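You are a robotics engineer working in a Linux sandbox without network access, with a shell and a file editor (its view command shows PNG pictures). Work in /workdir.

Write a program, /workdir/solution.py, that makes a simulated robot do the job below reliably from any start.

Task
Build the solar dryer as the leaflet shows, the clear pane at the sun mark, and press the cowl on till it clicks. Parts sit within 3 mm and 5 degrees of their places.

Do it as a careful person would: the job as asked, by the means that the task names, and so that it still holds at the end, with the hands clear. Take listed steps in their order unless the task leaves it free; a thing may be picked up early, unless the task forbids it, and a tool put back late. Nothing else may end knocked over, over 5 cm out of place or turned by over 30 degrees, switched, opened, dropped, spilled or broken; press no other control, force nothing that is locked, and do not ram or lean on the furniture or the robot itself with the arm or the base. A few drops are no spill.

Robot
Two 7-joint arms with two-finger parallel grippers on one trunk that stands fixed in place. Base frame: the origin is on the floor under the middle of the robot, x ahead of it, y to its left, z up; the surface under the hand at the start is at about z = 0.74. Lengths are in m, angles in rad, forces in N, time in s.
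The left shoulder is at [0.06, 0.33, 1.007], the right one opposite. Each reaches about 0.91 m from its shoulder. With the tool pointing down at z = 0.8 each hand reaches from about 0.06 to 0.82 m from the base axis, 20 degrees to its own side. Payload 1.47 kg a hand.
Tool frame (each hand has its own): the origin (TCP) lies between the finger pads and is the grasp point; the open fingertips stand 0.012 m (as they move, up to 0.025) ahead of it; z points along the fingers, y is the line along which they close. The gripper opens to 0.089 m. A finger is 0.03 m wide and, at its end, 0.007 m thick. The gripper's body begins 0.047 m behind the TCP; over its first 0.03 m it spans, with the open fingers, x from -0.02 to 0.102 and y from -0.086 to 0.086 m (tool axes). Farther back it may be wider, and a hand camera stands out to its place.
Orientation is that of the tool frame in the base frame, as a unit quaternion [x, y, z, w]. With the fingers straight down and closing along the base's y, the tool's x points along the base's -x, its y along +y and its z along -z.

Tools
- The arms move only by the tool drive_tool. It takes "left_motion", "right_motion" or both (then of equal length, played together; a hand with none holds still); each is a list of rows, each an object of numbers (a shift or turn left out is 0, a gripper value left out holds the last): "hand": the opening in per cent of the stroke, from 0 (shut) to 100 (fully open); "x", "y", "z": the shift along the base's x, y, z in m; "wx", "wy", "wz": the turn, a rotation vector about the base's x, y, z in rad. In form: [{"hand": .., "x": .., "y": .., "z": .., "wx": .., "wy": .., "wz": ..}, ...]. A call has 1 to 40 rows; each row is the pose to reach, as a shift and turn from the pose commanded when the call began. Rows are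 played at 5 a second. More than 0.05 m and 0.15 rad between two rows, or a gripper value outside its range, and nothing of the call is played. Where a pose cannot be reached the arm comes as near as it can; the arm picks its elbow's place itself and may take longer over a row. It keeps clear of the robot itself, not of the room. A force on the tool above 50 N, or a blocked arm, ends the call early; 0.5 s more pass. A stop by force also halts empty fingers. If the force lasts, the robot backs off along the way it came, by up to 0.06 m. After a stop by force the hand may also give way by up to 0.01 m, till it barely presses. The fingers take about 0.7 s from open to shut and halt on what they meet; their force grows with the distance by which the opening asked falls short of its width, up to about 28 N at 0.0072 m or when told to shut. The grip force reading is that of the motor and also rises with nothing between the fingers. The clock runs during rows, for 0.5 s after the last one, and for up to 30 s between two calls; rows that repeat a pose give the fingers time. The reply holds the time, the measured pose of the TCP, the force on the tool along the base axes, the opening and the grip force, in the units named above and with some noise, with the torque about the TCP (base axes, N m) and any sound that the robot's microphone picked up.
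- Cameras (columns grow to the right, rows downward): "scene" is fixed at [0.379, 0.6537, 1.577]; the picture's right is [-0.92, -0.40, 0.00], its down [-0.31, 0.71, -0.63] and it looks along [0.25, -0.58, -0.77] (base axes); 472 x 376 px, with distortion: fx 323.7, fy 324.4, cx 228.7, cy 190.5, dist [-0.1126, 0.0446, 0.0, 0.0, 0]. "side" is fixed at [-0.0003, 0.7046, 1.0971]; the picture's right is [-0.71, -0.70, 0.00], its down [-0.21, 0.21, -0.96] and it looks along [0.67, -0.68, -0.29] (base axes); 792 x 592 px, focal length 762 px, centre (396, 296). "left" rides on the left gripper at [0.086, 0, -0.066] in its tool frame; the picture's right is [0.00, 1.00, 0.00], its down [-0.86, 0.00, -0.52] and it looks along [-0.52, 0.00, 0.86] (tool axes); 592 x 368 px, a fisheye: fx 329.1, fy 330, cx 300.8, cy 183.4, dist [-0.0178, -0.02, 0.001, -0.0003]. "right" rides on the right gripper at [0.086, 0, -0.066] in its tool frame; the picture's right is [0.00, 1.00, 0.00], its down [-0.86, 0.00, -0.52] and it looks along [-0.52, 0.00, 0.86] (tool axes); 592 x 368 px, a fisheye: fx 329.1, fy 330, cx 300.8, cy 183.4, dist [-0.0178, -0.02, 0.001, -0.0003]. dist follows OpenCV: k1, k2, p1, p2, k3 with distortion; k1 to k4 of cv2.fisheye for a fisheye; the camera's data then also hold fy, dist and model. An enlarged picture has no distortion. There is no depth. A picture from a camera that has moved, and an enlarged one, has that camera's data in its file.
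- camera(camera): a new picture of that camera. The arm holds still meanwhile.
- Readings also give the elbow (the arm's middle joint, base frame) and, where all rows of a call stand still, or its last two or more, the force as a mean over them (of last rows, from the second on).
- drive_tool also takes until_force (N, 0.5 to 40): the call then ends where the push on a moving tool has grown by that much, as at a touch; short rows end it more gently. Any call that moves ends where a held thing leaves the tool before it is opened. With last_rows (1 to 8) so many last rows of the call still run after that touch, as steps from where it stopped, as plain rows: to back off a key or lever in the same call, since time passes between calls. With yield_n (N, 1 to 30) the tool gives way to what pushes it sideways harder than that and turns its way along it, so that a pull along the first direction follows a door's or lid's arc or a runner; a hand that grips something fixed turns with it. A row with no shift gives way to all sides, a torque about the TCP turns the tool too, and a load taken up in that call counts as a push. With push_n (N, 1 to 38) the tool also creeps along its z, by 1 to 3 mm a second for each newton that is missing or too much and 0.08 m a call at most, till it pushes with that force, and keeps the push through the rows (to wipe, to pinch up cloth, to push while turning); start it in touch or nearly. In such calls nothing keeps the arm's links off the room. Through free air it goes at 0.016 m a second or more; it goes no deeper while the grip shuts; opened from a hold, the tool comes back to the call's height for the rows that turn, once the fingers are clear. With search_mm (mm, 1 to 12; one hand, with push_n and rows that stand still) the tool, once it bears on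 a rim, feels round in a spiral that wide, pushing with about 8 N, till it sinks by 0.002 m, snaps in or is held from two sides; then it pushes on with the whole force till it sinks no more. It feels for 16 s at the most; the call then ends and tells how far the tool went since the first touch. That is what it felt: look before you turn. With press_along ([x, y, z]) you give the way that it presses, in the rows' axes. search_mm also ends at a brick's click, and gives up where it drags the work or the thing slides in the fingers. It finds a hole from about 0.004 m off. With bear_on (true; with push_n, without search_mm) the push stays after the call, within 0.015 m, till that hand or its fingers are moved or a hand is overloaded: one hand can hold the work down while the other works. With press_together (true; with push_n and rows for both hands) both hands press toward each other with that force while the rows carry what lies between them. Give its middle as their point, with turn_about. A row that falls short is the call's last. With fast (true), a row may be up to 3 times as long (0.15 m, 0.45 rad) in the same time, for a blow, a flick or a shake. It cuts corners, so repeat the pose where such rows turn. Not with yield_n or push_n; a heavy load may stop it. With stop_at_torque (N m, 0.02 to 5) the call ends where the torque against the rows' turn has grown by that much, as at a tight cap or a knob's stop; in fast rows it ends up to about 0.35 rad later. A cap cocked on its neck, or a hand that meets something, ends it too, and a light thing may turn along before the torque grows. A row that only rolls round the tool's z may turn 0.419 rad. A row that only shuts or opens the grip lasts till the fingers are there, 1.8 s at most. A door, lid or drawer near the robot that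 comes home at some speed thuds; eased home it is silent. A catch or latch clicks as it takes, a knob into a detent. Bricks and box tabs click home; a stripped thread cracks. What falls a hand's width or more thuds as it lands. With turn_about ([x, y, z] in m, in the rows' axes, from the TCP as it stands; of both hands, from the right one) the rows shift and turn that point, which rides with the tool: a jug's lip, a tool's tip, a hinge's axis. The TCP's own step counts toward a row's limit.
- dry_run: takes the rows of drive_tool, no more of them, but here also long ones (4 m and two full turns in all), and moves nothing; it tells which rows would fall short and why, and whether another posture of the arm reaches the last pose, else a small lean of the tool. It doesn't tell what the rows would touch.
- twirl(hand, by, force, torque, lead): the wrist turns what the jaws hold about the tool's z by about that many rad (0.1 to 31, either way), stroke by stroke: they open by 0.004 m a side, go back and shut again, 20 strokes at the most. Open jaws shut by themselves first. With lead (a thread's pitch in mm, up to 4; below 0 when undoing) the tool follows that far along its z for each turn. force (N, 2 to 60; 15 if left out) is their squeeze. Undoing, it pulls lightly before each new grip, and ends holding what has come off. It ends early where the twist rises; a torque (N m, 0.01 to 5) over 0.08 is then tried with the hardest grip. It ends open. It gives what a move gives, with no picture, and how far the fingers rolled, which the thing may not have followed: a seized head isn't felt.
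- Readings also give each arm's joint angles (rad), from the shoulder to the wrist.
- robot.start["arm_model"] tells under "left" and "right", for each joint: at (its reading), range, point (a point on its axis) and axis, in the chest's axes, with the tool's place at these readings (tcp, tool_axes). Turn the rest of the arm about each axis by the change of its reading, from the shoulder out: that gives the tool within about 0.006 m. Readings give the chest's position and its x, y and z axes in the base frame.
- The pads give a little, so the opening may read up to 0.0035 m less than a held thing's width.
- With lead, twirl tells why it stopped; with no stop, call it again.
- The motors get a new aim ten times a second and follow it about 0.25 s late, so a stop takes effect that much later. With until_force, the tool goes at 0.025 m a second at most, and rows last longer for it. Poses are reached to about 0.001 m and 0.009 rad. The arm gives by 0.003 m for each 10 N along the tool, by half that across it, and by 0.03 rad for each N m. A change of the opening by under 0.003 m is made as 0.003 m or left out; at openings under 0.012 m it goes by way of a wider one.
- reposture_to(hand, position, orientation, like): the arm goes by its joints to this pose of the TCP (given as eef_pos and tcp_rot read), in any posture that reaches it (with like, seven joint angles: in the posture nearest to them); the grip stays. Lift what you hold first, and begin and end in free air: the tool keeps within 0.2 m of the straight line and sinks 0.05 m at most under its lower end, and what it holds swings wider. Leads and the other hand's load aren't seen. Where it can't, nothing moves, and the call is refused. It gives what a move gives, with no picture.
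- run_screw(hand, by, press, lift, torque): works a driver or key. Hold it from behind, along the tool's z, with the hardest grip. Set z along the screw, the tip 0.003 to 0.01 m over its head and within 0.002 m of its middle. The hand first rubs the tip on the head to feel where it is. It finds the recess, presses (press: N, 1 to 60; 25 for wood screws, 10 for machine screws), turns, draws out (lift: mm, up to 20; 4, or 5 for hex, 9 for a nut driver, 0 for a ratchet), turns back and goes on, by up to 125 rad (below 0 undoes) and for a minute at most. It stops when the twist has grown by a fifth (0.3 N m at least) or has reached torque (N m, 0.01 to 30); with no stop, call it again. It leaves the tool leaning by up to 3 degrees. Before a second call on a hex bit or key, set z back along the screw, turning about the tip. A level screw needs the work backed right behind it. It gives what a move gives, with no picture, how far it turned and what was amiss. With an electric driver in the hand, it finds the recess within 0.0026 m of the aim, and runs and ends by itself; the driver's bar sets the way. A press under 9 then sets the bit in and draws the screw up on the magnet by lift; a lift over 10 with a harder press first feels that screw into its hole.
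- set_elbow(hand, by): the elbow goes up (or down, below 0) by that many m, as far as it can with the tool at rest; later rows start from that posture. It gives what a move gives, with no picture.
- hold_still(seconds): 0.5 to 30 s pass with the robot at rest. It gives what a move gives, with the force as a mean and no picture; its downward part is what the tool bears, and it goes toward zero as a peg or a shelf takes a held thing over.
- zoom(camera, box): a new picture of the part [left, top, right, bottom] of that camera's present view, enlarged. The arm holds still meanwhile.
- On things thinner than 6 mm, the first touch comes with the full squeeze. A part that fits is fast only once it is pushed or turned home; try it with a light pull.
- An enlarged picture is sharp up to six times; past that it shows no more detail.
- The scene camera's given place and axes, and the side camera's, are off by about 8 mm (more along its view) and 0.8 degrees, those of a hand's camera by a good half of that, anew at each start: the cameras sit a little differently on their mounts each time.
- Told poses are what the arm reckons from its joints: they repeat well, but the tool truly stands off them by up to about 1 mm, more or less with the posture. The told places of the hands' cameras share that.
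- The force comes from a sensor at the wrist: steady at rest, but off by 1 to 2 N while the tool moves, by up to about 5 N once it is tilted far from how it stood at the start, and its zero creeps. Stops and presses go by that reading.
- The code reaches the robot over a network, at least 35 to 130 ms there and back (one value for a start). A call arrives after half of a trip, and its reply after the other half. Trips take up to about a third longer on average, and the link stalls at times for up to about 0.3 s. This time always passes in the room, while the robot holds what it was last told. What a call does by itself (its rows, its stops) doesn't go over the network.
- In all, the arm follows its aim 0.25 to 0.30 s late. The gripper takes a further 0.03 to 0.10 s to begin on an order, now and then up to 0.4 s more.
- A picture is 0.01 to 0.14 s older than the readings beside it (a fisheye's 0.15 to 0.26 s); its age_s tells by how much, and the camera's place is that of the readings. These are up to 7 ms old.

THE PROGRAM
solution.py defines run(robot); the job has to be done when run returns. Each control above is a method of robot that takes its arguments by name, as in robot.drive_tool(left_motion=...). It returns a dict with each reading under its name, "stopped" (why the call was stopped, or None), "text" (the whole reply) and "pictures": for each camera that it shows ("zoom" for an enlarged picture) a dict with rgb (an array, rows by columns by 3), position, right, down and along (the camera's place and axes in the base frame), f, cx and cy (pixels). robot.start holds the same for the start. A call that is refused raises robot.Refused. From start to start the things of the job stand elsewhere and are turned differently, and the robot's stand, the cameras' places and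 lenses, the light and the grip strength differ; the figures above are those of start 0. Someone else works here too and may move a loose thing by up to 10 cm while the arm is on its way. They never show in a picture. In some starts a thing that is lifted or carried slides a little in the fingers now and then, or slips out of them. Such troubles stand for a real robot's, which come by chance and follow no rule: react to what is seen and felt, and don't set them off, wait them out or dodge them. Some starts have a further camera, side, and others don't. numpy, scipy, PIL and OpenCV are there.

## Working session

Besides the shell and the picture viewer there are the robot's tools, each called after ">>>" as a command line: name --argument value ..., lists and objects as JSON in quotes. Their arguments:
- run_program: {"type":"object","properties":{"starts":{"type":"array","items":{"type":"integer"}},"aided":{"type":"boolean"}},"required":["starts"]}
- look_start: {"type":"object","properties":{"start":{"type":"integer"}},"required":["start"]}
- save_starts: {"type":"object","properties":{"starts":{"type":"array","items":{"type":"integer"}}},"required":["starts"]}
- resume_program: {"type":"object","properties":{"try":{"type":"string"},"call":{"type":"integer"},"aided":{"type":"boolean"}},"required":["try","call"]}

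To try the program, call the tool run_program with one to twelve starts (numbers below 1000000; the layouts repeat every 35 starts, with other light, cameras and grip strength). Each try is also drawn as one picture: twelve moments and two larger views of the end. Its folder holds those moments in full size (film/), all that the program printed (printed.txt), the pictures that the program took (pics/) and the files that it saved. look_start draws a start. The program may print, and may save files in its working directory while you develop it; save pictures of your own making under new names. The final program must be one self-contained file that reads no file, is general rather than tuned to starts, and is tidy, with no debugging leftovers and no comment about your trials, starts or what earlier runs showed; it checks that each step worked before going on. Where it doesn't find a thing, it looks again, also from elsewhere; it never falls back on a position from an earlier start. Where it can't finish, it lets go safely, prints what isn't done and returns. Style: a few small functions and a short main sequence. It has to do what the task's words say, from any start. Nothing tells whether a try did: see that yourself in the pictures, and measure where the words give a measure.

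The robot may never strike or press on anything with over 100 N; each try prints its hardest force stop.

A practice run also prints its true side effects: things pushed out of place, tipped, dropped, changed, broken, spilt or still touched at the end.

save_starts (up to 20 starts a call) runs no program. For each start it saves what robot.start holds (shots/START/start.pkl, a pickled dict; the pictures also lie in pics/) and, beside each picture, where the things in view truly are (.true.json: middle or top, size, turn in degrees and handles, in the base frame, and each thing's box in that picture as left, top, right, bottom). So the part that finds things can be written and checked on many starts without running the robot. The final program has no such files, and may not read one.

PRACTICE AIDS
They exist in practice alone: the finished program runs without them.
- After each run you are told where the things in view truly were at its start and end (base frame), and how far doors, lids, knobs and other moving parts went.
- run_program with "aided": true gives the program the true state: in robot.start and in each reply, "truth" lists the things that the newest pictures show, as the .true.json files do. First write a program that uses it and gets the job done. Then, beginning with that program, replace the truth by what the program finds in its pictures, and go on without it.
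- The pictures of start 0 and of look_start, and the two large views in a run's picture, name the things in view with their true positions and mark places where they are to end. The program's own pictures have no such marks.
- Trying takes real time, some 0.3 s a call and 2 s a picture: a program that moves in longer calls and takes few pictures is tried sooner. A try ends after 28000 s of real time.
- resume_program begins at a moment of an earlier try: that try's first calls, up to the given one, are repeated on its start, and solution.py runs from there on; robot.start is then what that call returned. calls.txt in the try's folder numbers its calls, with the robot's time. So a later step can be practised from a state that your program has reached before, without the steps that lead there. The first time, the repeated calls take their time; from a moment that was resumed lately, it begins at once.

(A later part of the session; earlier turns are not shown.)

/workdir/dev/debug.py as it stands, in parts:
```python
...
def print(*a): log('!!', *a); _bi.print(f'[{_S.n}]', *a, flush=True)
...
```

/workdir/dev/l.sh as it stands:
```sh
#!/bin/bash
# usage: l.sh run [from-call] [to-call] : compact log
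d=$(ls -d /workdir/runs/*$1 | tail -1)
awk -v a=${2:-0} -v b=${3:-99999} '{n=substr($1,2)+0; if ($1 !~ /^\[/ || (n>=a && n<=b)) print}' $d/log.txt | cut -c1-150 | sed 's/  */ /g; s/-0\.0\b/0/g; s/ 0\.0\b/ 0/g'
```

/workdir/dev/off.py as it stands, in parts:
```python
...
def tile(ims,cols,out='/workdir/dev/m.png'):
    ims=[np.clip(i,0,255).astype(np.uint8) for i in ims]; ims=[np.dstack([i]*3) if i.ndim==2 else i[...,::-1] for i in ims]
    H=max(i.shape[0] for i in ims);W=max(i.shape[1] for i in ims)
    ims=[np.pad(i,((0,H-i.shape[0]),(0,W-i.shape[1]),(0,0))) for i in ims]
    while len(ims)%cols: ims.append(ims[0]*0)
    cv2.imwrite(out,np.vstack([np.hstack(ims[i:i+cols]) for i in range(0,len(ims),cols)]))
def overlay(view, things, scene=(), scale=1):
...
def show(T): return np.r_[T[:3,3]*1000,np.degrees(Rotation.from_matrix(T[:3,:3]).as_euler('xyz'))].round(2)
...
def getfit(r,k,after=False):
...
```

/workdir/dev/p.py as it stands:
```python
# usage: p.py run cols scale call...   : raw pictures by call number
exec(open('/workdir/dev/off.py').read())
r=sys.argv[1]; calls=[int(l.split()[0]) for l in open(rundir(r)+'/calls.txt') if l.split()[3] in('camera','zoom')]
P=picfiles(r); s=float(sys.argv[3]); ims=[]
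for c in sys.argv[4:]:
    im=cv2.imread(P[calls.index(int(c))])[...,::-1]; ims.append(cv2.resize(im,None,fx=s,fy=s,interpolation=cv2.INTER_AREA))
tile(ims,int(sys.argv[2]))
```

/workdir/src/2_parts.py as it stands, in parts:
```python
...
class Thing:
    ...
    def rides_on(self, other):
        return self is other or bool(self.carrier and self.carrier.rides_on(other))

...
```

>>> run_program --starts '[6,11,2,0,7,8,5,1]' --aided true

```text
start 6: the program ran to its end; ended at 772 s after 433 calls; force stops 0; side effects: none; picture: runs/020_start6/film.png
truly, at the start (base frame, m): dryer base middle [0.696, -0.042, 0.753], turned -91.0 degrees; heat stone middle [0.76, 0.474, 0.751], turned -13.0 degrees; grooved post middle [0.599, 0.356, 0.829], turned -91.0 degrees; grooved post middle [0.654, 0.356, 0.829], turned 89.0 degrees; grooved post middle [0.709, 0.355, 0.829], turned -1.0 degrees; grooved post middle [0.764, 0.355, 0.829], turned -91.0 degrees; runner wall middle [0.701, 0.279, 0.813], turned 174.0 degrees; runner wall middle [0.684, 0.109, 0.813], turned -6.0 degrees; black panel middle [0.695, 0.216, 0.814], turned -6.0 degrees; clear pane middle [0.69, 0.169, 0.814], turned -6.0 degrees; drying sieve middle [0.509, 0.128, 0.749], turned -83.0 degrees; drying sieve middle [0.511, -0.156, 0.749], turned 179.0 degrees; dryer roof middle [0.711, -0.304, 0.753], turned 86.0 degrees; chimney pipe middle [0.718, -0.482, 0.775], turned 113.0 degrees; stem thermometer middle [0.475, -0.338, 0.76], turned 23.0 degrees; chimney cowl middle [0.633, -0.477, 0.76], turned -53.0 degrees
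truly, at the end (base frame, m): dryer base middle [0.52, -0.045, 0.753], turned -90.0 degrees; heat stone middle [0.52, -0.045, 0.773], turned -90.0 degrees; grooved post middle [0.585, 0.04, 0.831], turned -180.0 degrees; grooved post middle [0.585, -0.13, 0.831], turned 90.0 degrees; grooved post middle [0.455, -0.13, 0.831], turned 0.0 degrees; grooved post middle [0.455, 0.04, 0.831], turned -90.0 degrees; runner wall middle [0.52, -0.119, 0.83], turned -180.0 degrees; runner wall middle [0.677, 0.065, 0.752], turned -6.0 degrees; black panel middle [0.695, 0.218, 0.814], turned -6.0 degrees; clear pane middle [0.691, 0.17, 0.814], turned -6.0 degrees; drying sieve middle [0.5, 0.191, 0.749], turned -83.0 degrees; drying sieve middle [0.499, -0.26, 0.749], turned 179.0 degrees; dryer roof middle [0.711, -0.304, 0.753], turned 86.0 degrees; chimney pipe middle [0.718, -0.482, 0.775], turned 113.0 degrees; stem thermometer middle [0.475, -0.338, 0.76], turned 23.0 degrees; chimney cowl middle [0.633, -0.477, 0.76], turned -53.0 degrees
[345] Trying again: the runner wall slipped out.
[384] Trying again: the runner wall was not found.
[415] Trying again: the runner wall is out of reach.
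[433] EXC                ~~~~~^^^^^^^^^^^^^^^^^^^^^^^^
  File "solution.py", line 1079, in score
    fitted = fit(views, thing, scene, spread, thing.pose @ pose(shape.middle))
  File "solution.py", line 1966, in g
    r = f(*a, **k)
  File "solution.py", line 488, in fit
    widest = np.abs(profiles(1)[0] * spread).sum(1).max(initial=0)
                    ~~~~~~~~~~~^^^
IndexError: list index out of range

start 11: the program ran to its end; ended at 1091 s after 601 calls; force stops 0; side effects: none; picture: runs/020_start11/film.png
truly, at the start (base frame, m): dryer base middle [0.629, -0.104, 0.753], turned -97.0 degrees; heat stone middle [0.431, 0.411, 0.751], turned 122.0 degrees; grooved post middle [0.514, 0.314, 0.829], turned -89.0 degrees; grooved post middle [0.569, 0.314, 0.829], turned 91.0 degrees; grooved post middle [0.624, 0.315, 0.829], turned 1.0 degrees; grooved post middle [0.679, 0.315, 0.829], turned -89.0 degrees; runner wall middle [0.621, 0.233, 0.813], turned 173.0 degrees; runner wall middle [0.599, 0.063, 0.813], turned -7.0 degrees; black panel middle [0.613, 0.17, 0.814], turned -7.0 degrees; clear pane middle [0.607, 0.122, 0.814], turned -7.0 degrees; drying sieve middle [0.424, 0.002, 0.749], turned 166.0 degrees; drying sieve middle [0.415, -0.179, 0.749], turned -72.0 degrees; dryer roof middle [0.638, -0.386, 0.753], turned -92.0 degrees; chimney pipe middle [0.745, -0.567, 0.775], turned 166.0 degrees; stem thermometer middle [0.536, -0.423, 0.765], turned 111.0 degrees; chimney cowl middle [0.459, -0.556, 0.76], turned -25.0 degrees
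truly, at the end (base frame, m): dryer base middle [0.505, -0.09, 0.753], turned -90.0 degrees; heat stone middle [0.505, -0.09, 0.773], turned 90.0 degrees; grooved post middle [0.441, -0.005, 0.831], turned -90.0 degrees; grooved post middle [0.44, -0.175, 0.831], turned 0.0 degrees; grooved post middle [0.57, -0.176, 0.831], turned 90.0 degrees; grooved post middle [0.571, -0.005, 0.831], turned 180.0 degrees; runner wall middle [0.506, -0.165, 0.83], turned 180.0 degrees; runner wall middle [0.505, -0.015, 0.83], turned 0.0 degrees; black panel middle [0.571, -0.091, 0.83], turned -90.0 degrees; clear pane middle [0.441, -0.09, 0.83], turned -90.0 degrees; drying sieve middle [0.506, -0.089, 0.859], turned -90.0 degrees; drying sieve middle [0.506, -0.091, 0.815], turned 90.0 degrees; dryer roof middle [0.506, -0.09, 0.915], turned -90.0 degrees; chimney pipe middle [0.506, -0.09, 0.944], turned 176.0 degrees; stem thermometer middle [0.476, -0.15, 0.901], turned -90.0 degrees; chimney cowl middle [0.506, -0.09, 0.989], turned -16.0 degrees
[599] The solar dryer is built.

start 2: the program ran to its end; ended at 783 s after 506 calls; force stops 0; side effects: none; picture: runs/020_start2/film.png
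truly, at the start (base frame, m): dryer base middle [0.629, -0.103, 0.753], turned -82.0 degrees; heat stone middle [0.751, 0.387, 0.751], turned -95.0 degrees; grooved post middle [0.502, 0.3, 0.829], turned -90.0 degrees; grooved post middle [0.558, 0.3, 0.829], turned 90.0 degrees; grooved post middle [0.612, 0.3, 0.829], turned 0.0 degrees; grooved post middle [0.667, 0.3, 0.829], turned -90.0 degrees; runner wall middle [0.632, 0.23, 0.813], turned -168.0 degrees; runner wall middle [0.669, 0.063, 0.813], turned 12.0 degrees; black panel middle [0.646, 0.168, 0.814], turned 12.0 degrees; clear pane middle [0.656, 0.121, 0.814], turned 12.0 degrees; drying sieve middle [0.445, 0.147, 0.749], turned -75.0 degrees; drying sieve middle [0.414, -0.309, 0.749], turned -76.0 degrees; dryer roof middle [0.61, -0.356, 0.753], turned -87.0 degrees; chimney pipe middle [0.455, -0.537, 0.775], turned 65.0 degrees; stem thermometer middle [0.879, -0.461, 0.761], turned 160.0 degrees; chimney cowl middle [0.328, -0.509, 0.76], turned 40.0 degrees
truly, at the end (base frame, m): dryer base middle [0.49, -0.09, 0.753], turned -90.0 degrees; heat stone middle [0.491, -0.09, 0.773], turned -90.0 degrees; grooved post middle [0.555, -0.004, 0.831], turned -180.0 degrees; grooved post middle [0.557, 0.3, 0.829], turned 90.0 degrees; grooved post middle [0.612, 0.3, 0.829], turned 0.0 degrees; grooved post middle [0.556, -0.175, 0.831], turned 90.0 degrees; runner wall middle [0.632, 0.23, 0.813], turned -168.0 degrees; runner wall middle [0.669, 0.063, 0.813], turned 12.0 degrees; black panel middle [0.646, 0.168, 0.814], turned 12.0 degrees; clear pane middle [0.656, 0.121, 0.814], turned 12.0 degrees; drying sieve middle [0.445, 0.147, 0.749], turned -75.0 degrees; drying sieve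 middle [0.414, -0.309, 0.749], turned -76.0 degrees; dryer roof middle [0.61, -0.356, 0.753], turned -87.0 degrees; chimney pipe middle [0.455, -0.537, 0.775], turned 65.0 degrees; stem thermometer middle [0.879, -0.461, 0.761], turned 160.0 degrees; chimney cowl middle [0.328, -0.509, 0.76], turned 40.0 degrees
[236] Trying again: the stand was not found.
[290] Trying again: the stand was not found.
[344] Trying again: the stand was not found.
[398] Trying again: the stand was not found.
[452] Trying again: the stand was not found.
[506] Stopped: the stand was not found. Not done: post, post, right runner wall, left runner wall, black panel, lower sieve, upper sieve, clear pane, roof, pipe, cowl, thermometer.

start 0: the program ran to its end; ended at 1190 s after 637 calls; force stops 0; side effects: none; picture: runs/020_start0/film.png
truly, at the start (base frame, m): dryer base middle [0.681, -0.062, 0.753], turned -177.0 degrees; heat stone middle [0.455, 0.397, 0.751], turned -112.0 degrees; grooved post middle [0.543, 0.394, 0.829], turned -88.0 degrees; grooved post middle [0.598, 0.396, 0.829], turned 92.0 degrees; grooved post middle [0.653, 0.398, 0.829], turned 2.0 degrees; grooved post middle [0.708, 0.4, 0.829], turned -88.0 degrees; runner wall middle [0.655, 0.247, 0.813], turned -177.0 degrees; runner wall middle [0.664, 0.076, 0.813], turned 3.0 degrees; black panel middle [0.659, 0.184, 0.814], turned 3.0 degrees; clear pane middle [0.661, 0.136, 0.814], turned 3.0 degrees; drying sieve middle [0.469, 0.186, 0.749], turned 23.0 degrees; drying sieve middle [0.466, -0.124, 0.749], turned 10.0 degrees; dryer roof middle [0.658, -0.311, 0.753], turned -91.0 degrees; chimney pipe middle [0.853, -0.438, 0.775], turned 78.0 degrees; stem thermometer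 middle [0.757, -0.523, 0.761], turned -146.0 degrees; chimney cowl middle [0.59, -0.512, 0.76], turned 6.0 degrees
truly, at the end (base frame, m): dryer base middle [0.475, -0.046, 0.753], turned -90.0 degrees; heat stone middle [0.476, -0.046, 0.773], turned 90.0 degrees; grooved post middle [0.41, 0.039, 0.831], turned -90.0 degrees; grooved post middle [0.54, 0.04, 0.831], turned -180.0 degrees; grooved post middle [0.411, -0.131, 0.831], turned 0.0 degrees; grooved post middle [0.541, -0.13, 0.831], turned 90.0 degrees; runner wall middle [0.476, -0.121, 0.83], turned -180.0 degrees; runner wall middle [0.475, 0.029, 0.83], turned 0.0 degrees; black panel middle [0.54, -0.046, 0.83], turned -90.0 degrees; clear pane middle [0.411, -0.047, 0.83], turned -90.0 degrees; drying sieve middle [0.477, -0.046, 0.859], turned 90.0 degrees; drying sieve middle [0.476, -0.046, 0.815], turned -90.0 degrees; dryer roof middle [0.476, -0.044, 0.915], turned -90.0 degrees; chimney pipe middle [0.476, -0.044, 0.944], turned 68.0 degrees; stem thermometer middle [0.447, -0.104, 0.901], turned -90.0 degrees; chimney cowl middle [0.476, -0.044, 0.989], turned -3.0 degrees
[93] Trying again: the stone slipped out.
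[635] The solar dryer is built.

start 7: the program ran to its end; ended at 1023 s after 544 calls; force stops 0; side effects: none; picture: runs/020_start7/film.png
truly, at the start (base frame, m): dryer base middle [0.578, -0.117, 0.753], turned -95.0 degrees; heat stone middle [0.33, 0.265, 0.751], turned -111.0 degrees; grooved post middle [0.417, 0.308, 0.829], turned -68.0 degrees; grooved post middle [0.468, 0.328, 0.829], turned 112.0 degrees; grooved post middle [0.519, 0.349, 0.829], turned 22.0 degrees; grooved post middle [0.57, 0.37, 0.829], turned -68.0 degrees; runner wall middle [0.546, 0.233, 0.813], turned -177.0 degrees; runner wall middle [0.554, 0.062, 0.813], turned 3.0 degrees; black panel middle [0.549, 0.17, 0.814], turned 3.0 degrees; clear pane middle [0.552, 0.122, 0.814], turned 3.0 degrees; drying sieve middle [0.359, 0.112, 0.749], turned 24.0 degrees; drying sieve middle [0.367, -0.157, 0.749], turned 116.0 degrees; dryer roof middle [0.57, -0.397, 0.753], turned -88.0 degrees; chimney pipe middle [0.348, -0.366, 0.775], turned -170.0 degrees; stem thermometer middle [0.399, -0.527, 0.761], turned 173.0 degrees; chimney cowl middle [0.753, -0.557, 0.76], turned 139.0 degrees
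truly, at the end (base frame, m): dryer base middle [0.578, -0.117, 0.753], turned -95.0 degrees; heat stone middle [0.579, -0.117, 0.773], turned -95.0 degrees; grooved post middle [0.651, -0.038, 0.831], turned 175.0 degrees; grooved post middle [0.521, -0.027, 0.831], turned -95.0 degrees; grooved post middle [0.506, -0.195, 0.831], turned -5.0 degrees; grooved post middle [0.635, -0.207, 0.831], turned 85.0 degrees; runner wall middle [0.572, -0.191, 0.83], turned 175.0 degrees; runner wall middle [0.586, -0.043, 0.83], turned -5.0 degrees; black panel middle [0.643, -0.123, 0.83], turned 85.0 degrees; clear pane middle [0.513, -0.111, 0.83], turned 85.0 degrees; drying sieve middle [0.578, -0.117, 0.815], turned 85.0 degrees; drying sieve middle [0.579, -0.117, 0.859], turned 85.0 degrees; dryer roof middle [0.579, -0.116, 0.915], turned -95.0 degrees; chimney pipe middle [0.579, -0.116, 0.944], turned -165.0 degrees; stem thermometer middle [0.544, -0.173, 0.901], turned -95.0 degrees; chimney cowl middle [0.579, -0.116, 0.989], turned 144.0 degrees
[541] The solar dryer is built.

start 8: the program ran to its end; ended at 1316 s after 710 calls; force stops 0; side effects: dryer gauge on the floor; picture: runs/020_start8/film.png
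truly, at the start (base frame, m): dryer base middle [0.647, -0.099, 0.753], turned -90.0 degrees; heat stone middle [0.485, -0.063, 0.751], turned -51.0 degrees; grooved post middle [0.66, 0.351, 0.829], turned -107.0 degrees; grooved post middle [0.713, 0.335, 0.829], turned 73.0 degrees; grooved post middle [0.765, 0.319, 0.829], turned -17.0 degrees; grooved post middle [0.818, 0.303, 0.829], turned -107.0 degrees; runner wall middle [0.711, 0.229, 0.813], turned 175.0 degrees; runner wall middle [0.697, 0.058, 0.813], turned -5.0 degrees; black panel middle [0.705, 0.166, 0.814], turned -5.0 degrees; clear pane middle [0.702, 0.118, 0.814], turned -5.0 degrees; drying sieve middle [0.528, 0.136, 0.749], turned 3.0 degrees; drying sieve middle [0.503, -0.343, 0.749], turned -92.0 degrees; dryer roof middle [0.715, -0.361, 0.753], turned -79.0 degrees; chimney pipe middle [0.837, -0.53, 0.775], turned 45.0 degrees; stem thermometer middle [0.519, -0.22, 0.761], turned 12.0 degrees; chimney cowl middle [0.591, -0.615, 0.76], turned 28.0 degrees
truly, at the end (base frame, m): dryer base middle [0.52, -0.061, 0.753], turned -90.0 degrees; heat stone middle [0.521, -0.061, 0.773], turned 90.0 degrees; grooved post middle [0.585, -0.145, 0.831], turned 90.0 degrees; grooved post middle [0.585, 0.024, 0.831], turned -179.0 degrees; grooved post middle [0.455, -0.146, 0.831], turned 0.0 degrees; grooved post middle [0.455, 0.024, 0.831], turned -90.0 degrees; runner wall middle [0.52, -0.135, 0.83], turned -180.0 degrees; runner wall middle [0.521, 0.014, 0.83], turned 0.0 degrees; black panel middle [0.585, -0.061, 0.83], turned -90.0 degrees; clear pane middle [0.455, -0.061, 0.83], turned -90.0 degrees; drying sieve middle [0.522, -0.061, 0.859], turned 90.0 degrees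; drying sieve middle [0.521, -0.061, 0.815], turned -90.0 degrees; dryer roof middle [0.521, -0.06, 0.915], turned -90.0 degrees; chimney pipe middle [0.521, -0.06, 0.944], turned 35.0 degrees; stem thermometer middle [0.626, -1.039, 0.019], turned 6.0 degrees; chimney cowl middle [0.521, -0.06, 0.989], turned 18.0 degrees
[71] Trying again: the thermometer slipped out.
[588] Trying again: the thermometer is out of reach.
[613] Trying again: the thermometer is out of reach.
[637] Trying again: the thermometer is out of reach.
[661] Trying again: the thermometer is out of reach.
[685] Trying again: the thermometer is out of reach.
[709] Stopped: the thermometer is out of reach. Not done: thermometer.

start 5: the program ran to its end; ended at 1427 s after 788 calls; force stops 0; side effects: none; picture: runs/020_start5/film.png
truly, at the start (base frame, m): dryer base middle [0.689, -0.14, 0.753], turned 81.0 degrees; heat stone middle [0.868, 0.334, 0.751], turned -166.0 degrees; grooved post middle [0.51, 0.3, 0.829], turned -66.0 degrees; grooved post middle [0.56, 0.322, 0.829], turned 114.0 degrees; grooved post middle [0.61, 0.345, 0.829], turned 24.0 degrees; grooved post middle [0.66, 0.367, 0.829], turned -66.0 degrees; runner wall middle [0.685, 0.222, 0.813], turned -170.0 degrees; runner wall middle [0.714, 0.053, 0.813], turned 10.0 degrees; black panel middle [0.696, 0.159, 0.814], turned 10.0 degrees; clear pane middle [0.704, 0.112, 0.814], turned 10.0 degrees; drying sieve middle [0.512, 0.085, 0.749], turned -92.0 degrees; drying sieve middle [0.492, -0.307, 0.749], turned -79.0 degrees; dryer roof middle [0.913, -0.383, 0.753], turned 85.0 degrees; chimney pipe middle [0.625, -0.536, 0.775], turned -72.0 degrees; stem thermometer middle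 [0.51, -0.545, 0.761], turned -159.0 degrees; chimney cowl middle [0.7, -0.335, 0.76], turned 139.0 degrees
truly, at the end (base frame, m): dryer base middle [0.521, -0.045, 0.753], turned -90.0 degrees; heat stone middle [0.521, -0.045, 0.773], turned 90.0 degrees; grooved post middle [0.456, -0.13, 0.831], turned 0.0 degrees; grooved post middle [0.456, 0.04, 0.831], turned -90.0 degrees; grooved post middle [0.586, 0.04, 0.831], turned 180.0 degrees; grooved post middle [0.586, -0.13, 0.831], turned 90.0 degrees; runner wall middle [0.521, -0.12, 0.83], turned 180.0 degrees; runner wall middle [0.521, 0.03, 0.83], turned 0.0 degrees; black panel middle [0.586, -0.045, 0.83], turned -90.0 degrees; clear pane middle [0.456, -0.045, 0.83], turned -90.0 degrees; drying sieve middle [0.521, -0.045, 0.859], turned 90.0 degrees; drying sieve middle [0.521, -0.045, 0.815], turned -90.0 degrees; dryer roof middle [0.52, -0.044, 0.915], turned -90.0 degrees; chimney pipe middle [0.52, -0.044, 0.944], turned -63.0 degrees; stem thermometer middle [0.49, -0.104, 0.901], turned -84.0 degrees; chimney cowl middle [0.52, -0.044, 0.989], turned -2.0 degrees
[496] Trying again: the roof slipped out.
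[623] Trying again: the cowl slipped out.
[653] Trying again: the cowl is out of reach.
[786] The solar dryer is built.

start 1: the program ran to its end; ended at 2973 s after 1331 calls; force stops 0; side effects: none; picture: runs/020_start1/film.png
truly, at the start (base frame, m): dryer base middle [0.549, -0.058, 0.753], turned -91.0 degrees; heat stone middle [0.666, 0.394, 0.751], turned -37.0 degrees; grooved post middle [0.392, 0.348, 0.829], turned -91.0 degrees; grooved post middle [0.447, 0.347, 0.829], turned 89.0 degrees; grooved post middle [0.502, 0.346, 0.829], turned -1.0 degrees; grooved post middle [0.557, 0.345, 0.829], turned -91.0 degrees; runner wall middle [0.627, 0.276, 0.813], turned 175.0 degrees; runner wall middle [0.613, 0.105, 0.813], turned -5.0 degrees; black panel middle [0.622, 0.213, 0.814], turned -5.0 degrees; clear pane middle [0.618, 0.165, 0.814], turned -5.0 degrees; drying sieve middle [0.422, 0.21, 0.749], turned -156.0 degrees; drying sieve middle [0.359, -0.271, 0.749], turned 62.0 degrees; dryer roof middle [0.576, -0.313, 0.753], turned -91.0 degrees; chimney pipe middle [0.374, -0.502, 0.775], turned 73.0 degrees; stem thermometer middle [0.576, -0.478, 0.761], turned -90.0 degrees; chimney cowl middle [0.75, -0.384, 0.76], turned 124.0 degrees
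truly, at the end (base frame, m): dryer base middle [0.549, -0.058, 0.753], turned -91.0 degrees; heat stone middle [0.55, -0.059, 0.773], turned -91.0 degrees; grooved post middle [0.486, 0.027, 0.831], turned -91.0 degrees; grooved post middle [0.616, 0.025, 0.831], turned 179.0 degrees; grooved post middle [0.483, -0.142, 0.831], turned 0.0 degrees; grooved post middle [0.613, -0.145, 0.831], turned 89.0 degrees; runner wall middle [0.549, -0.133, 0.83], turned 179.0 degrees; runner wall middle [0.551, 0.016, 0.83], turned -1.0 degrees; black panel middle [0.615, -0.06, 0.83], turned -91.0 degrees; clear pane middle [0.484, -0.058, 0.83], turned -91.0 degrees; drying sieve middle [0.55, -0.058, 0.859], turned -91.0 degrees; drying sieve middle [0.551, -0.058, 0.815], turned 89.0 degrees; dryer roof middle [0.55, -0.058, 0.915], turned -91.0 degrees; chimney pipe middle [0.55, -0.057, 0.944], turned 82.0 degrees; stem thermometer middle [0.545, -0.482, 0.759], turned -80.0 degrees; chimney cowl middle [0.55, -0.057, 0.989], turned 134.0 degrees
[471] Trying again: the cowl has moved.
[489] Trying again: the cowl slipped out.
[709] Trying again: the thermometer could not be made out.
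[785] Trying again: the thermometer is out of reach.
[947] Trying again: the thermometer could not be made out.
[1115] Trying again: the thermometer could not be made out.
[1283] Trying again: the thermometer could not be made out.
[1330] Stopped: the thermometer is out of reach. Not done: thermometer.
```

```bash
cd /workdir; dev/l.sh 020_start2 170 240 | grep -v 'fit#.*base'; echo; dev/l.sh 020_start8 41 100| grep -v 'fit#'
```

```text
[171 287s] fit#123.. best post 0.55 d= -0.6 0.2 -0.2 0.3 0.1 0
[178 299s] IN post True rel goal -0.4 -0.5 0.3 0 -0.1 0.1 F [0. 0.8 0.8] calls 7
[183 303s] fit#130 post lr 0.64 d= 0.3 -0.2 -0.5 0 -0.1 -0.4
[183 303s] SEATED post True 0 -0.7 -0.2 0 -0.2 -0.3
[184 307s] MOUNT post
[184 307s] plan post left cost 0.36 pick [558. 297. 890.] hd 90 tilt 10 put [425. -3. 892.] hd -90
[184 307s] plan post left cost 0.26 pick [448. 297. 890.] hd 90 tilt 10 put [422. -6. 892.] hd 0
[184 307s] plan post left cost 0.16 pick [448. 303. 890.] hd -90 tilt 10 put [ 425. -173. 892.] hd -90
[187 310s] spot stand 0.33 585.7 298.4 740.0 0 0 0.2 moved 55
[188 310s] fit#133 stand + l 0.32 d= -0.3 0.3 0 0 0 -0.5
[188 310s] fit#134 post l 0.11 d= 1.2 0.4 0 -1.1 0 0
[202 331s] spot stand 0.21 611.2 582.2 740.0 0 0 0.6 moved 294
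[202 331s] plan post left cost 0.35 pick [528. 572. 892.] hd 91 tilt 19 put [ 425. -170. 893.] hd -90
[204 335s] spot stand 0.15 505.5 607.1 740.0 0 0 172.9 moved 109
[205 335s] fit#139 stand + l 0.12 d= -2.9 -0.4 0 0 0 2.6
[205 335s] fit#140 post l 0.13 d= 0.2 0 0 0 0 0
[219 356s] spot stand 0.21 632.1 603.3 740.0 0 0 -0.2 moved 30
[219 356s] plan post left cost 0.35 pick [548. 595. 892.] hd 90 tilt 19 put [ 425. -170. 893.] hd -90
[221 362s] spot stand 0.15 541.8 652.8 740.0 0 0 -74.8 moved 103
[222 362s] fit#145 stand + l 0.17 d= 0.6 0.6 0 0 0 -1.8
[222 362s] fit#146 post l 0.18 d= -0.1 -0.1 0 0 0 0
[236 380s] spot stand 0.11 572.2 588.0 740.0 0 0 -27.2 moved 62
[236 380s] !! Trying again: the stand was not found.
[238 385s] MOUNT post
[238 385s] plan post left cost 0.40 pick [660. 595. 892.] hd 90 tilt 26 put [425. 2. 894.] hd -90
[238 385s] plan post left cost 0.34 pick [548. 604. 890.] hd -90 tilt 9 put [422. -5. 892.] hd 0
[238 385s] plan post left cost 0.25 pick [654. 603. 892.] hd -0 tilt 18 put [ 426. -170. 893.] hd -90

[41 61s] calibrate right True 6.9 2.0 6.1 0.2 0.1 -0.1 | base 647.7 -100.1 740.0 0 0 -89.9
[41 61s] spot roof 0.45 715.7 -361.9 740.0 0 0 100.5 moved 1091
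[41 61s] spot rack 0.40 704.2 143.5 740.0 0 0 -4.5 moved 1032
[41 61s] spot stand 0.37 739.1 327.3 740.0 0 0 -16.7 moved 1096
[41 61s] spot sieve 0.67 504.0 -343.4 740.0 0 0 88.1 moved 959
[41 61s] spot sieve 0.65 529.2 135.2 740.0 0 0 3.4 moved 920
[41 61s] spot stone 0.40 486.7 -62.6 740.0 0 0 129.5 moved 888
[41 61s] spot cowl 0.55 590.6 -615.5 740.0 0 0 0 moved 1129
[41 61s] spot pipe 0.69 838.8 -532.6 740.0 0 0 0 moved 1239
[41 61s] spot thermometer 0.40 519.9 -220.6 740.0 0 0 -0.1 moved 931
[41 61s] site 520.0 -60.0 740.0 0 0 -90.0 ['stone', 'thermometer']
[41 61s] plan table right cost 0.24 pick [484. -59. 774.] hd -50 tilt 18 put [470. 265. 774.] hd -5
[41 61s] plan table right cost 0.24 pick [484. -59. 774.] hd -50 tilt 18 put [470. 265. 774.] hd -5
[43 86s] spot stone 0.54 486.2 -63.4 740.0 0 0 128.8 moved 1
[44 86s] plan table right cost 0.10 pick [482. -60. 774.] hd -51 tilt 18 put [470. 265. 774.] hd -5
[49 96s] took, width 0.048
[50 97s] way z 0.824 0.824 n 14
[58 110s] site 520.0 -60.0 740.0 0 0 -90.0 ['thermometer']
[58 110s] plan table right cost 0.25 pick [ 520. -221. 795.] hd 30 tilt 0 put [ 475. -485. 795.] hd 30
[58 110s] plan table right cost 0.25 pick [ 520. -221. 795.] hd 30 tilt 0 put [ 475. -485. 795.] hd 30
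[62 122s] spot thermometer 0.38 520.3 -219.7 740.0 0 0 0 moved 1
[63 122s] plan table right cost 0.10 pick [ 520. -220. 795.] hd 30 tilt 0 put [ 475. -485. 795.] hd 30
[68 132s] took, width 0.0368
[69 134s] way z 0.895 0.895 n 12
[71 137s] stopped: stopped in row 9 (right hand): the held thing left the tool; the commanded pose is now the measured one
[71 137s] TEXT heard: thud
[71 137s] !! Trying again: the thermometer slipped out.
[72 138s] TEXT heard: thud
[80 149s] spot base 0.81 648.1 -99.0 740.0 0 0 90.1 moved 1
[96 169s] hunt thermometer [27, 28, 29, 30, 31, 32] 0.51 [680. 192. 893.] 0.51 [700. 218. 837.] 0.51 [714. 219. 861.] 0.50 [682. 219. 855.]
```

```bash
cd /workdir; dev/l.sh 020_start6 335 435 | grep -v 'fit#.*base\|lllrrr'; echo; dev/l.sh 020_start1 460 620| grep -v 'fit#.*base\|lllrrr'
```

```text
[336 602s] spot rack 0.38 693.7 194.3 740.0 0 0 -5.8 moved 1
[337 602s] fit#394 rack + l 0.55 d= -0.2 -0.1 0 0 0 0
[337 602s] fit#395 runner wall l 0.77 d= -0.2 -0.1 0 0 0 0.1
[337 602s] plan left runner wall left cost 0.02 pick [683. 116. 878.] hd -6 tilt 11 put [517. 40. 894.] hd 0
[340 606s] fit#396 rack + l 0.53 d= -0.1 -0.3 0 0 0 0.2
[340 606s] fit#397 runner wall l 0.79 d= 0 0.2 0 0.1 0 0
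[342 612s] took, width 0.0041
[344 616s] drawn load 0.90
[344 616s] way z 1.080 1.080 n 9
[345 618s] stopped: stopped in row 4 (left hand): the held thing left the tool; the commanded pose is now the measured one
[345 618s] !! Trying again: the runner wall slipped out.
[369 651s] hunt runner wall [91, 92, 93, 94, 95, 96] 0.40 [692. 125. 767.] 0.38 [680. 141. 787.] 0.38 [689. 154. 766.] 0.36 [618. 43. 771.]
[371 660s] fit#406.. best runner wall 0.14 d= 1.6 4.0 0.2 -1.2 5.7 -4.1
[371 660s] fit#407.. best runner wall 0.21 d= -2.4 3.2 136.2 -178.6 2.2 178.7
[378 672s] fit#411.. best runner wall 0.17 d= 7.2 -6.0 129.5 176.4 -4.3 172.5
[378 672s] fit#414.. best runner wall 0.22 d= -0.1 0.4 126.5 -179.5 0 -179.5
[384 684s] fit#418.. best runner wall 0.04 d= 12.2 50.1 71.1 111.6 -21.9 7.5
[384 684s] fit#420.. best runner wall 0.04 d= 1.5 0.2 134.9 -179.4 -0.3 -180.0
[384 684s] FOUND runner wall False [-0. 10. 68.] lean 0 yaw 0 truth [ 520. -119. 830.] tilt 0 yaw -180.0
[384 684s] !! Trying again: the runner wall was not found.
[402 716s] hunt runner wall [105, 106, 107, 108, 109, 110] 0.42 [681. 151. 765.] 0.40 [612. 19. 800.] 0.39 [681. 158. 794.] 0.37 [661. 132. 786.]
[408 730s] fit#432.. best runner wall 0.04 d= 7.7 4.1 1.6 0.8 -7.3 -6.4
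[408 730s] fit#433.. best runner wall 0.03 d= -1.2 -0.5 -1.5 0.3 0.7 -0.3
[415 743s] fit#437.. best runner wall 0.26 d= 1.1 -1.0 -0.1 0 -0.4 0.5
[415 743s] fit#441.. best runner wall 0.33 d= 0 0 135.7 -179.9 0 0.1
[415 743s] FOUND runner wall True [686. 147. 751.] lean 92 yaw -5 truth [677. 65. 752.] tilt 90 yaw -6.0
[415 743s] MOUNT left runner wall
[415 743s] plan left runner wall None
[415 743s] plan None None
[415 743s] !! Trying again: the runner wall is out of reach.
[433 772s] hunt runner wall [118, 119, 120, 121, 122, 123] 0.37 [690. 139. 766.] 0.36 [680. 119. 783.] 0.36 [686. 170. 767.] 0.35 [618. 53. 775.]
[433 772s] !! EXC ~~~~~^^^^^^^^^^^^^^^^^^^^^^^^
 File "solution.py", line 1079, in score
 fitted = fit(views, thing, scene, spread, thing.pose @ pose(shape.middle))
 File "solution.py", line 1966, in g
 r = f(*a, **k)
 File "solution.py", line 488, in fit
 widest = np.abs(profiles(1)[0] * spread).sum(1).max(initial=0)
 ~~~~~~~~~~~^^^
IndexError: list index out of range

[433 772s] END

[463 817s] fit#298 pipe rl 0.69 d= -0.1 -0.1 -0.1 0 0.2 0
[463 817s] SEATED pipe True 0.2 0.2 0.8 0.1 0 -0.2
[464 823s] MOUNT cowl
[464 823s] plan cowl right cost 0.16 pick [ 749. -387. 777.] hd 54 tilt 18 put [ 547. -60. 1007.] hd 63
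[467 829s] spot cowl 0.73 750.4 -382.3 740.0 0 0 0 moved 2
[468 829s] fit#301 cowl + r 0.81 d= 0 -0.6 0 0 0 0
[468 829s] plan cowl right cost 0.01 pick [ 748. -387. 777.] hd 54 tilt 18 put [ 547. -60. 1007.] hd 63
[471 833s] fit#302 cowl + r 0.01 d= -0.4 -0.2 0 0 0 0
[471 833s] !! Trying again: the cowl has moved.
[476 841s] MOUNT cowl
[476 841s] plan cowl right cost 0.16 pick [ 748. -387. 777.] hd 54 tilt 18 put [ 548. -60. 1007.] hd 63
[478 846s] spot cowl 0.83 797.8 -343.3 740.0 0 0 0 moved 62
[479 846s] fit#307 cowl + r 0.75 d= 0.6 -0.4 0 0 0 0
[479 846s] plan cowl right cost 0.07 pick [ 794. -349. 778.] hd 54 tilt 26 put [ 547. -62. 1008.] hd 63
[481 849s] spot cowl 0.79 798.9 -344.2 740.0 0 0 0 moved 1
[482 849s] fit#310 cowl + r 0.80 d= -0.4 -0.2 0 0 0 0
[482 849s] plan cowl right cost 0.07 pick [ 795. -350. 778.] hd 54 tilt 26 put [ 547. -62. 1008.] hd 63
[485 853s] fit#311 cowl + r 0.77 d= -0.6 -0.6 0 0 0 0
[487 858s] took, width 0.0498
[488 860s] way z 1.002 1.053 n 17
[489 863s] stopped: stopped in row 7 (right hand): the held thing left the tool; the commanded pose is now the measured one
[489 863s] TEXT heard: thud, thud
[489 863s] !! Trying again: the cowl slipped out.
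[513 898s] hunt cowl [124, 125, 126, 127, 128, 129] 0.74 [ 618. -526. 750.] 0.71 [ 622. -514. 776.] 0.58 [ 607. -505. 797.] 0.43 [ 536. -500. 76
[519 912s] fit#320.. best cowl 0.33 d= 8.2 22.2 23.6 87.6 8.2 -4.6
[525 932s] fit#359.. best cowl 0.45 d= -1.7 2.4 2.2 -1.5 -14.0 137.3
[525 932s] FOUND cowl True [ 615. -523. 757.] lean 155 yaw 177 truth [ 614. -523. 760.] tilt 153 yaw 68.0
[525 932s] MOUNT cowl
[525 932s] plan cowl None
[525 932s] plan None right cost 0.17 pick [ 611. -532. 789.] hd -92 tilt 11 put [ 611. -532. 789.] hd -92
[527 947s] fit#398 cowl + r 0.62 d= -1.0 1.4 0 0 0 -1.6
[527 947s] plan cowl None
[527 947s] plan cowl None
[527 947s] plan None right cost 0.02 pick [ 612. -534. 789.] hd -93 tilt 11 put [ 612. -534. 789.] hd -93
[530 953s] fit#399 cowl + r 0.72 d= 1.0 -0.2 0 0 0 -0.5
[532 958s] took, width 0.041
[533 959s] meet left seat True cost 0.00 548.9 -26.5 1145.6 -108.2 48.8 -13.9 grip -4.8 0 37.5 180.0 -18.0 0
[538 971s] fit#400.. best cowl 0.66 d= -0.7 0.9 -1.0 -2.9 0.8 0
[546 989s] HANDED to left 0.0502
[546 989s] plan cowl left cost 0.00 pick [ 544. 9. 1191.] hd -0 tilt 15 put [ 546. -59. 1007.] hd 30
[546 989s] way z 1.195 1.130 n 6
[550 995s] lookout 10 588.9 -280.3 1010.5 -180.0 -79.0 100.0
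[554 1000s] fit#404 pipe lr 0.41 d= 0.1 0 0 0 0 0
[554 1000s] fit#405 roof lr 0.82 d= 0 0 0 -0.1 0 -0.1
[554 1000s] fit#406.. best cowl 0.54 d= -1.0 0.7 -0.3 0 0.2 0.1
[557 1008s] IN cowl True rel goal 0.2 -1.2 0.2 -0.3 0.2 0.2 F [-1.3 1.8 5.3] calls 3
[565 1026s] TEXT heard: snap
[567 1028s] PRESS True
[568 1032s] MOUNT thermometer
[568 1032s] plan thermometer right cost 0.54 pick [ 579. -483. 798.] hd 105 tilt 18 put [ 514. -118. 940.] hd 14
[572 1041s] spot thermometer 0.13 532.2 -495.8 740.0 0 0 0.8 moved 49
[573 1041s] fit#412 thermometer + r 0.10 d= -3.5 -0.3 0 0 0 -0.7
[573 1041s] fit#413 thermometer + r 0.10 d= 0.1 -0.5 0 0 0 0
[588 1065s] hunt thermometer [144, 145, 146, 147, 148, 149] 0.65 [ 540. -479. 762.] 0.61 [ 535. -496. 744.] 0.56 [ 529. -475. 791.] 0.44 [ 521. -
[594 1080s] fit#420.. best thermometer 0.40 d= -28.6 13.8 48.5 135.4 56.5 109.6
[594 1080s] FOUND thermometer True [ 558. -476. 758.] lean 93 yaw -80 truth [ 545. -482. 759.] tilt 90 yaw -80.0
[594 1080s] plan thermometer None
[594 1080s] plan thermometer None
[594 1080s] plan None right cost 0.16 pick [ 571. -473. 776.] hd 10 tilt 3 put [ 571. -473. 776.] hd 10
[596 1091s] fit#459 thermometer + r 0.30 d= 3.0 -1.8 0 0 0 -0.7
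[596 1091s] fit#460 thermometer + r 0.31 d= 0 0 0 0 0 -0.1
[611 1113s] hunt thermometer [154, 155, 156, 157, 158, 159] 0.55 [ 533. -486. 759.] 0.48 [ 529. -471. 793.] 0.41 [806. 141. 776.] 0.41 [823. 149. 
[617 1128s] fit#467.. best thermometer 0.44 d= 32.1 4.7 32.3 91.3 0 -81.0
[617 1128s] FOUND thermometer True [ 557. -478. 772.] lean 92 yaw -80 truth [ 545. -482. 759.] tilt 90 yaw -80.0
[617 1128s] plan thermometer right cost 1.65 pick [ 521. -491. 782.] hd 167 tilt 50 put [ 530. -123. 939.] hd 149
[619 1144s] fit#506 thermometer + r 0.06 d= -2.0 -0.3 0 0 0 -0.1
[619 1144s] fit#507 thermometer + r 0.04 d= 0 0.6 0 0 0 -0.1
```

```bash
cd /workdir; python dev/p.py 020_start6 3 0.8 $(grep -E 'zoom' runs/020_start6/calls.txt | awk '$1>404 && $1<416 {print $1}') $(grep -E 'camera' runs/020_start6/calls.txt | awk '$1>384 && $1<396 {print $1}' | head -3)
```

```text
(no output)
```

View /workdir/dev/m.png

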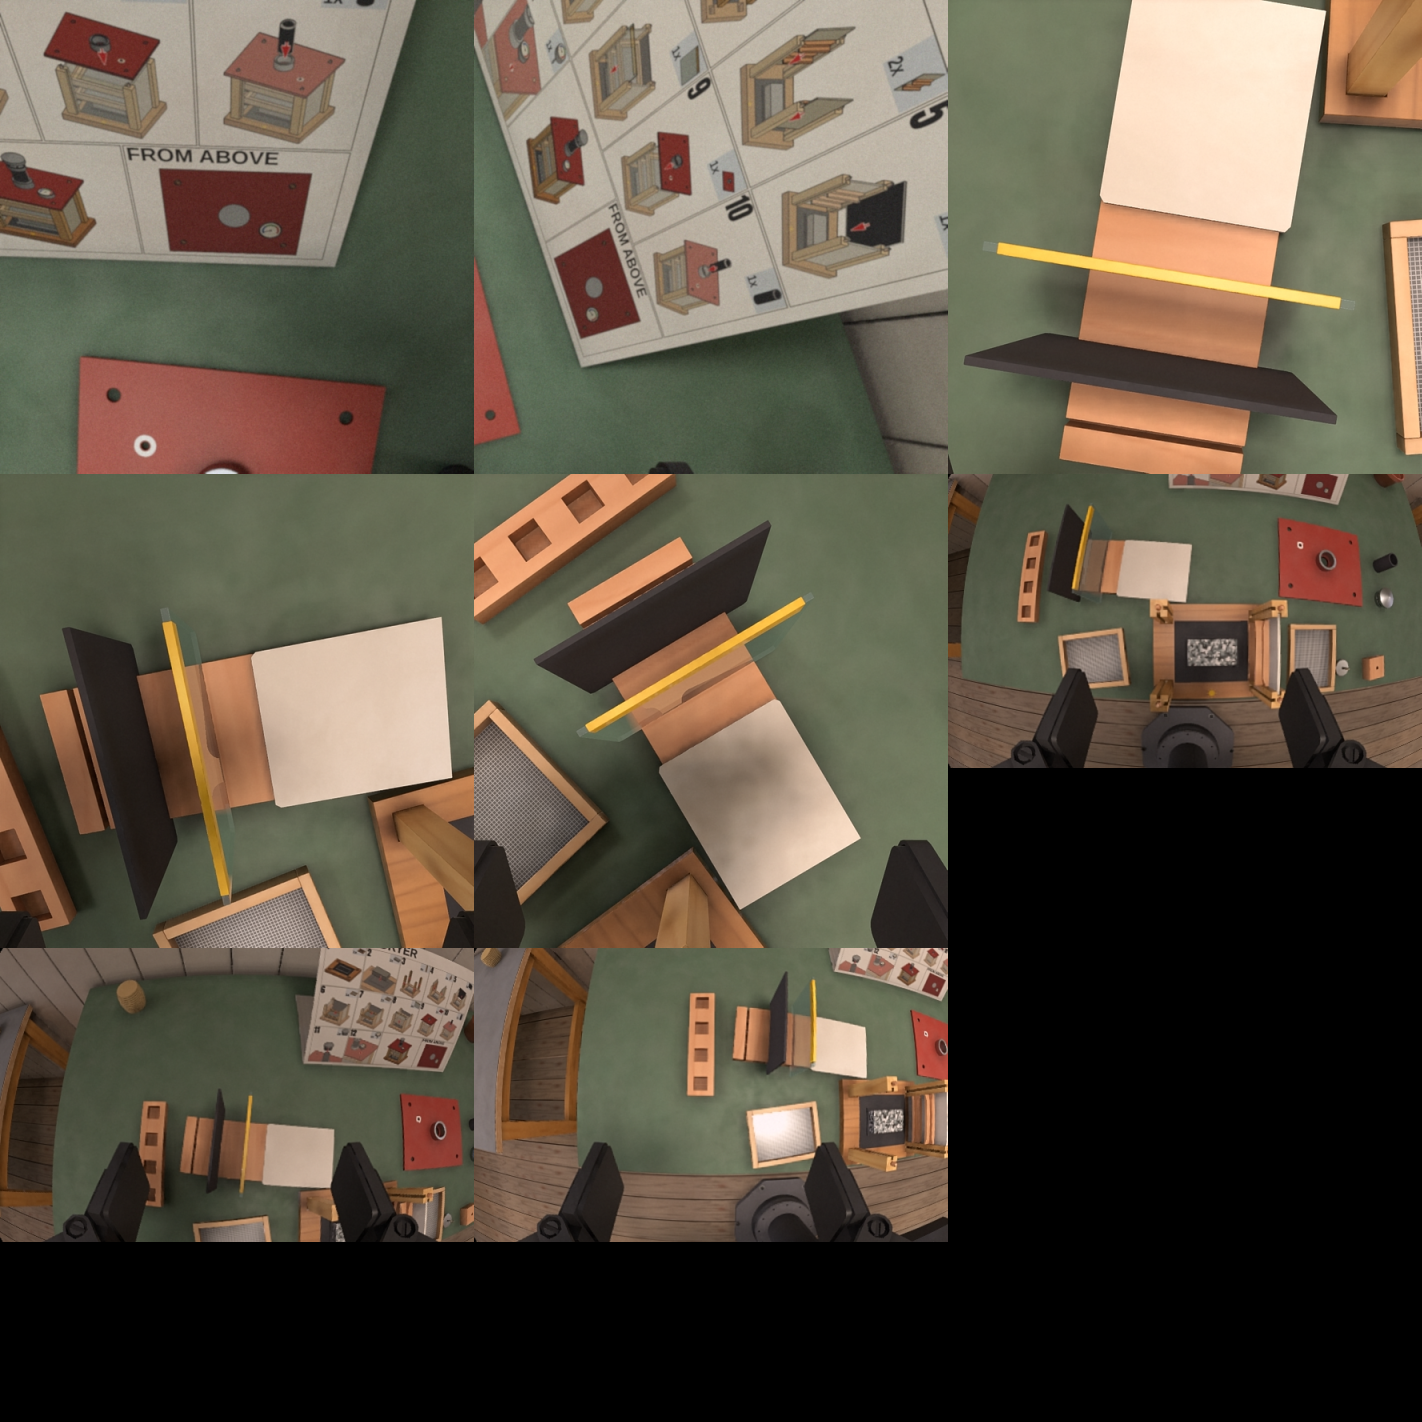

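```bash
cd /workdir; python - <<'E'
exec(open('/workdir/dev/off.py').read())
r='020_start1'
ims=[]
for k in (455,):
    f=getfit(r,k,True); print(k,f.score,len(f.views))
    ims+=[overlay(v,[f.thing],f.scene,0.7) for v in f.views]
for k in (459,):
    f=getfit(r,k,True); ims+=[overlay(v,[f.thing],f.scene,0.7) for v in f.views]
r='020_start2'
for k in (131,133):
    f=getfit(r,k,True); print(k,f.score,show(f.result)); ims+=[overlay(v,[t for t in f.scene if t.rides_on(f.thing)],f.scene,0.7) for v in f.views]
print(getfit(r,132).score, show(getfit(r,132).result))
tile(ims,3)
E
dev/l.sh 020_start2 41 184 | grep -E 'stand|plan post|Trying|MOUNT'
```

```text
455 0.17827491067359283 3
131 0.38067407616435966 [585.75 298.38 740.     0.    -0.     0.21]
133 0.3193588475583947 [585.42 298.67 740.     0.    -0.    -0.31]
0.22885145107888327 [ 549.36  283.74  740.      0.     -0.   -168.55]
[41 62s] spot stand 0.41 585.8 300.1 740.0 0 0 -0.2 moved 990
[80 136s] MOUNT stone
[114 195s] MOUNT post
[114 195s] plan post left cost 0.88 pick [668. 308. 892.] hd -90 tilt 26 put [ 548. -176. 894.] hd 0
[118 200s] spot stand 0.48 585.2 299.1 740.0 0 0 179.8 moved 1
[119 200s] fit#91 stand + l 0.67 d= 0 -0.1 0 0 0 0.2
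[119 200s] plan post left cost 1.02 pick [668. 291. 892.] hd 90 tilt 26 put [ 556. -168. 894.] hd -90
[121 206s] spot stand 0.55 584.5 300.6 740.0 0 0 -0.2 moved 2
[122 206s] fit#95 stand + l 0.77 d= 0.3 -0.1 0 0 0 0
[122 206s] plan post left cost 0.86 pick [667. 292. 892.] hd 90 tilt 26 put [ 556. -168. 894.] hd -90
[125 211s] fit#97 stand + l 0.77 d= 0.2 -0.2 0 0 0 -0.2
[149 255s] MOUNT post
[149 255s] plan post left cost 0.69 pick [554. 300. 890.] hd -0 tilt 10 put [559. -5. 893.] hd -180
[152 260s] spot stand 0.52 530.8 300.0 740.0 0 0 179.9 moved 54
[153 260s] fit#112 stand + l 0.60 d= -0.2 -0.1 0 0 0 0
[153 260s] plan post left cost 0.11 pick [500. 300. 890.] hd -0 tilt 10 put [556. -2. 893.] hd -90
[155 263s] spot stand 0.54 531.0 300.0 740.0 0 0 179.9 moved 0
[156 263s] fit#116 stand + l 0.65 d= 0 0 0 0 0 0
[156 263s] plan post left cost 0.11 pick [500. 300. 890.] hd -0 tilt 10 put [556. -2. 893.] hd -90
[159 267s] fit#118 stand + l 0.68 d= -0.4 0 0 0 0 0
[184 307s] MOUNT post
[184 307s] plan post left cost 0.36 pick [558. 297. 890.] hd 90 tilt 10 put [425. -3. 892.] hd -90
[184 307s] plan post left cost 0.26 pick [448. 297. 890.] hd 90 tilt 10 put [422. -6. 892.] hd 0
[184 307s] plan post left cost 0.16 pick [448. 303. 890.] hd -90 tilt 10 put [ 425. -173. 892.] hd -90
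```

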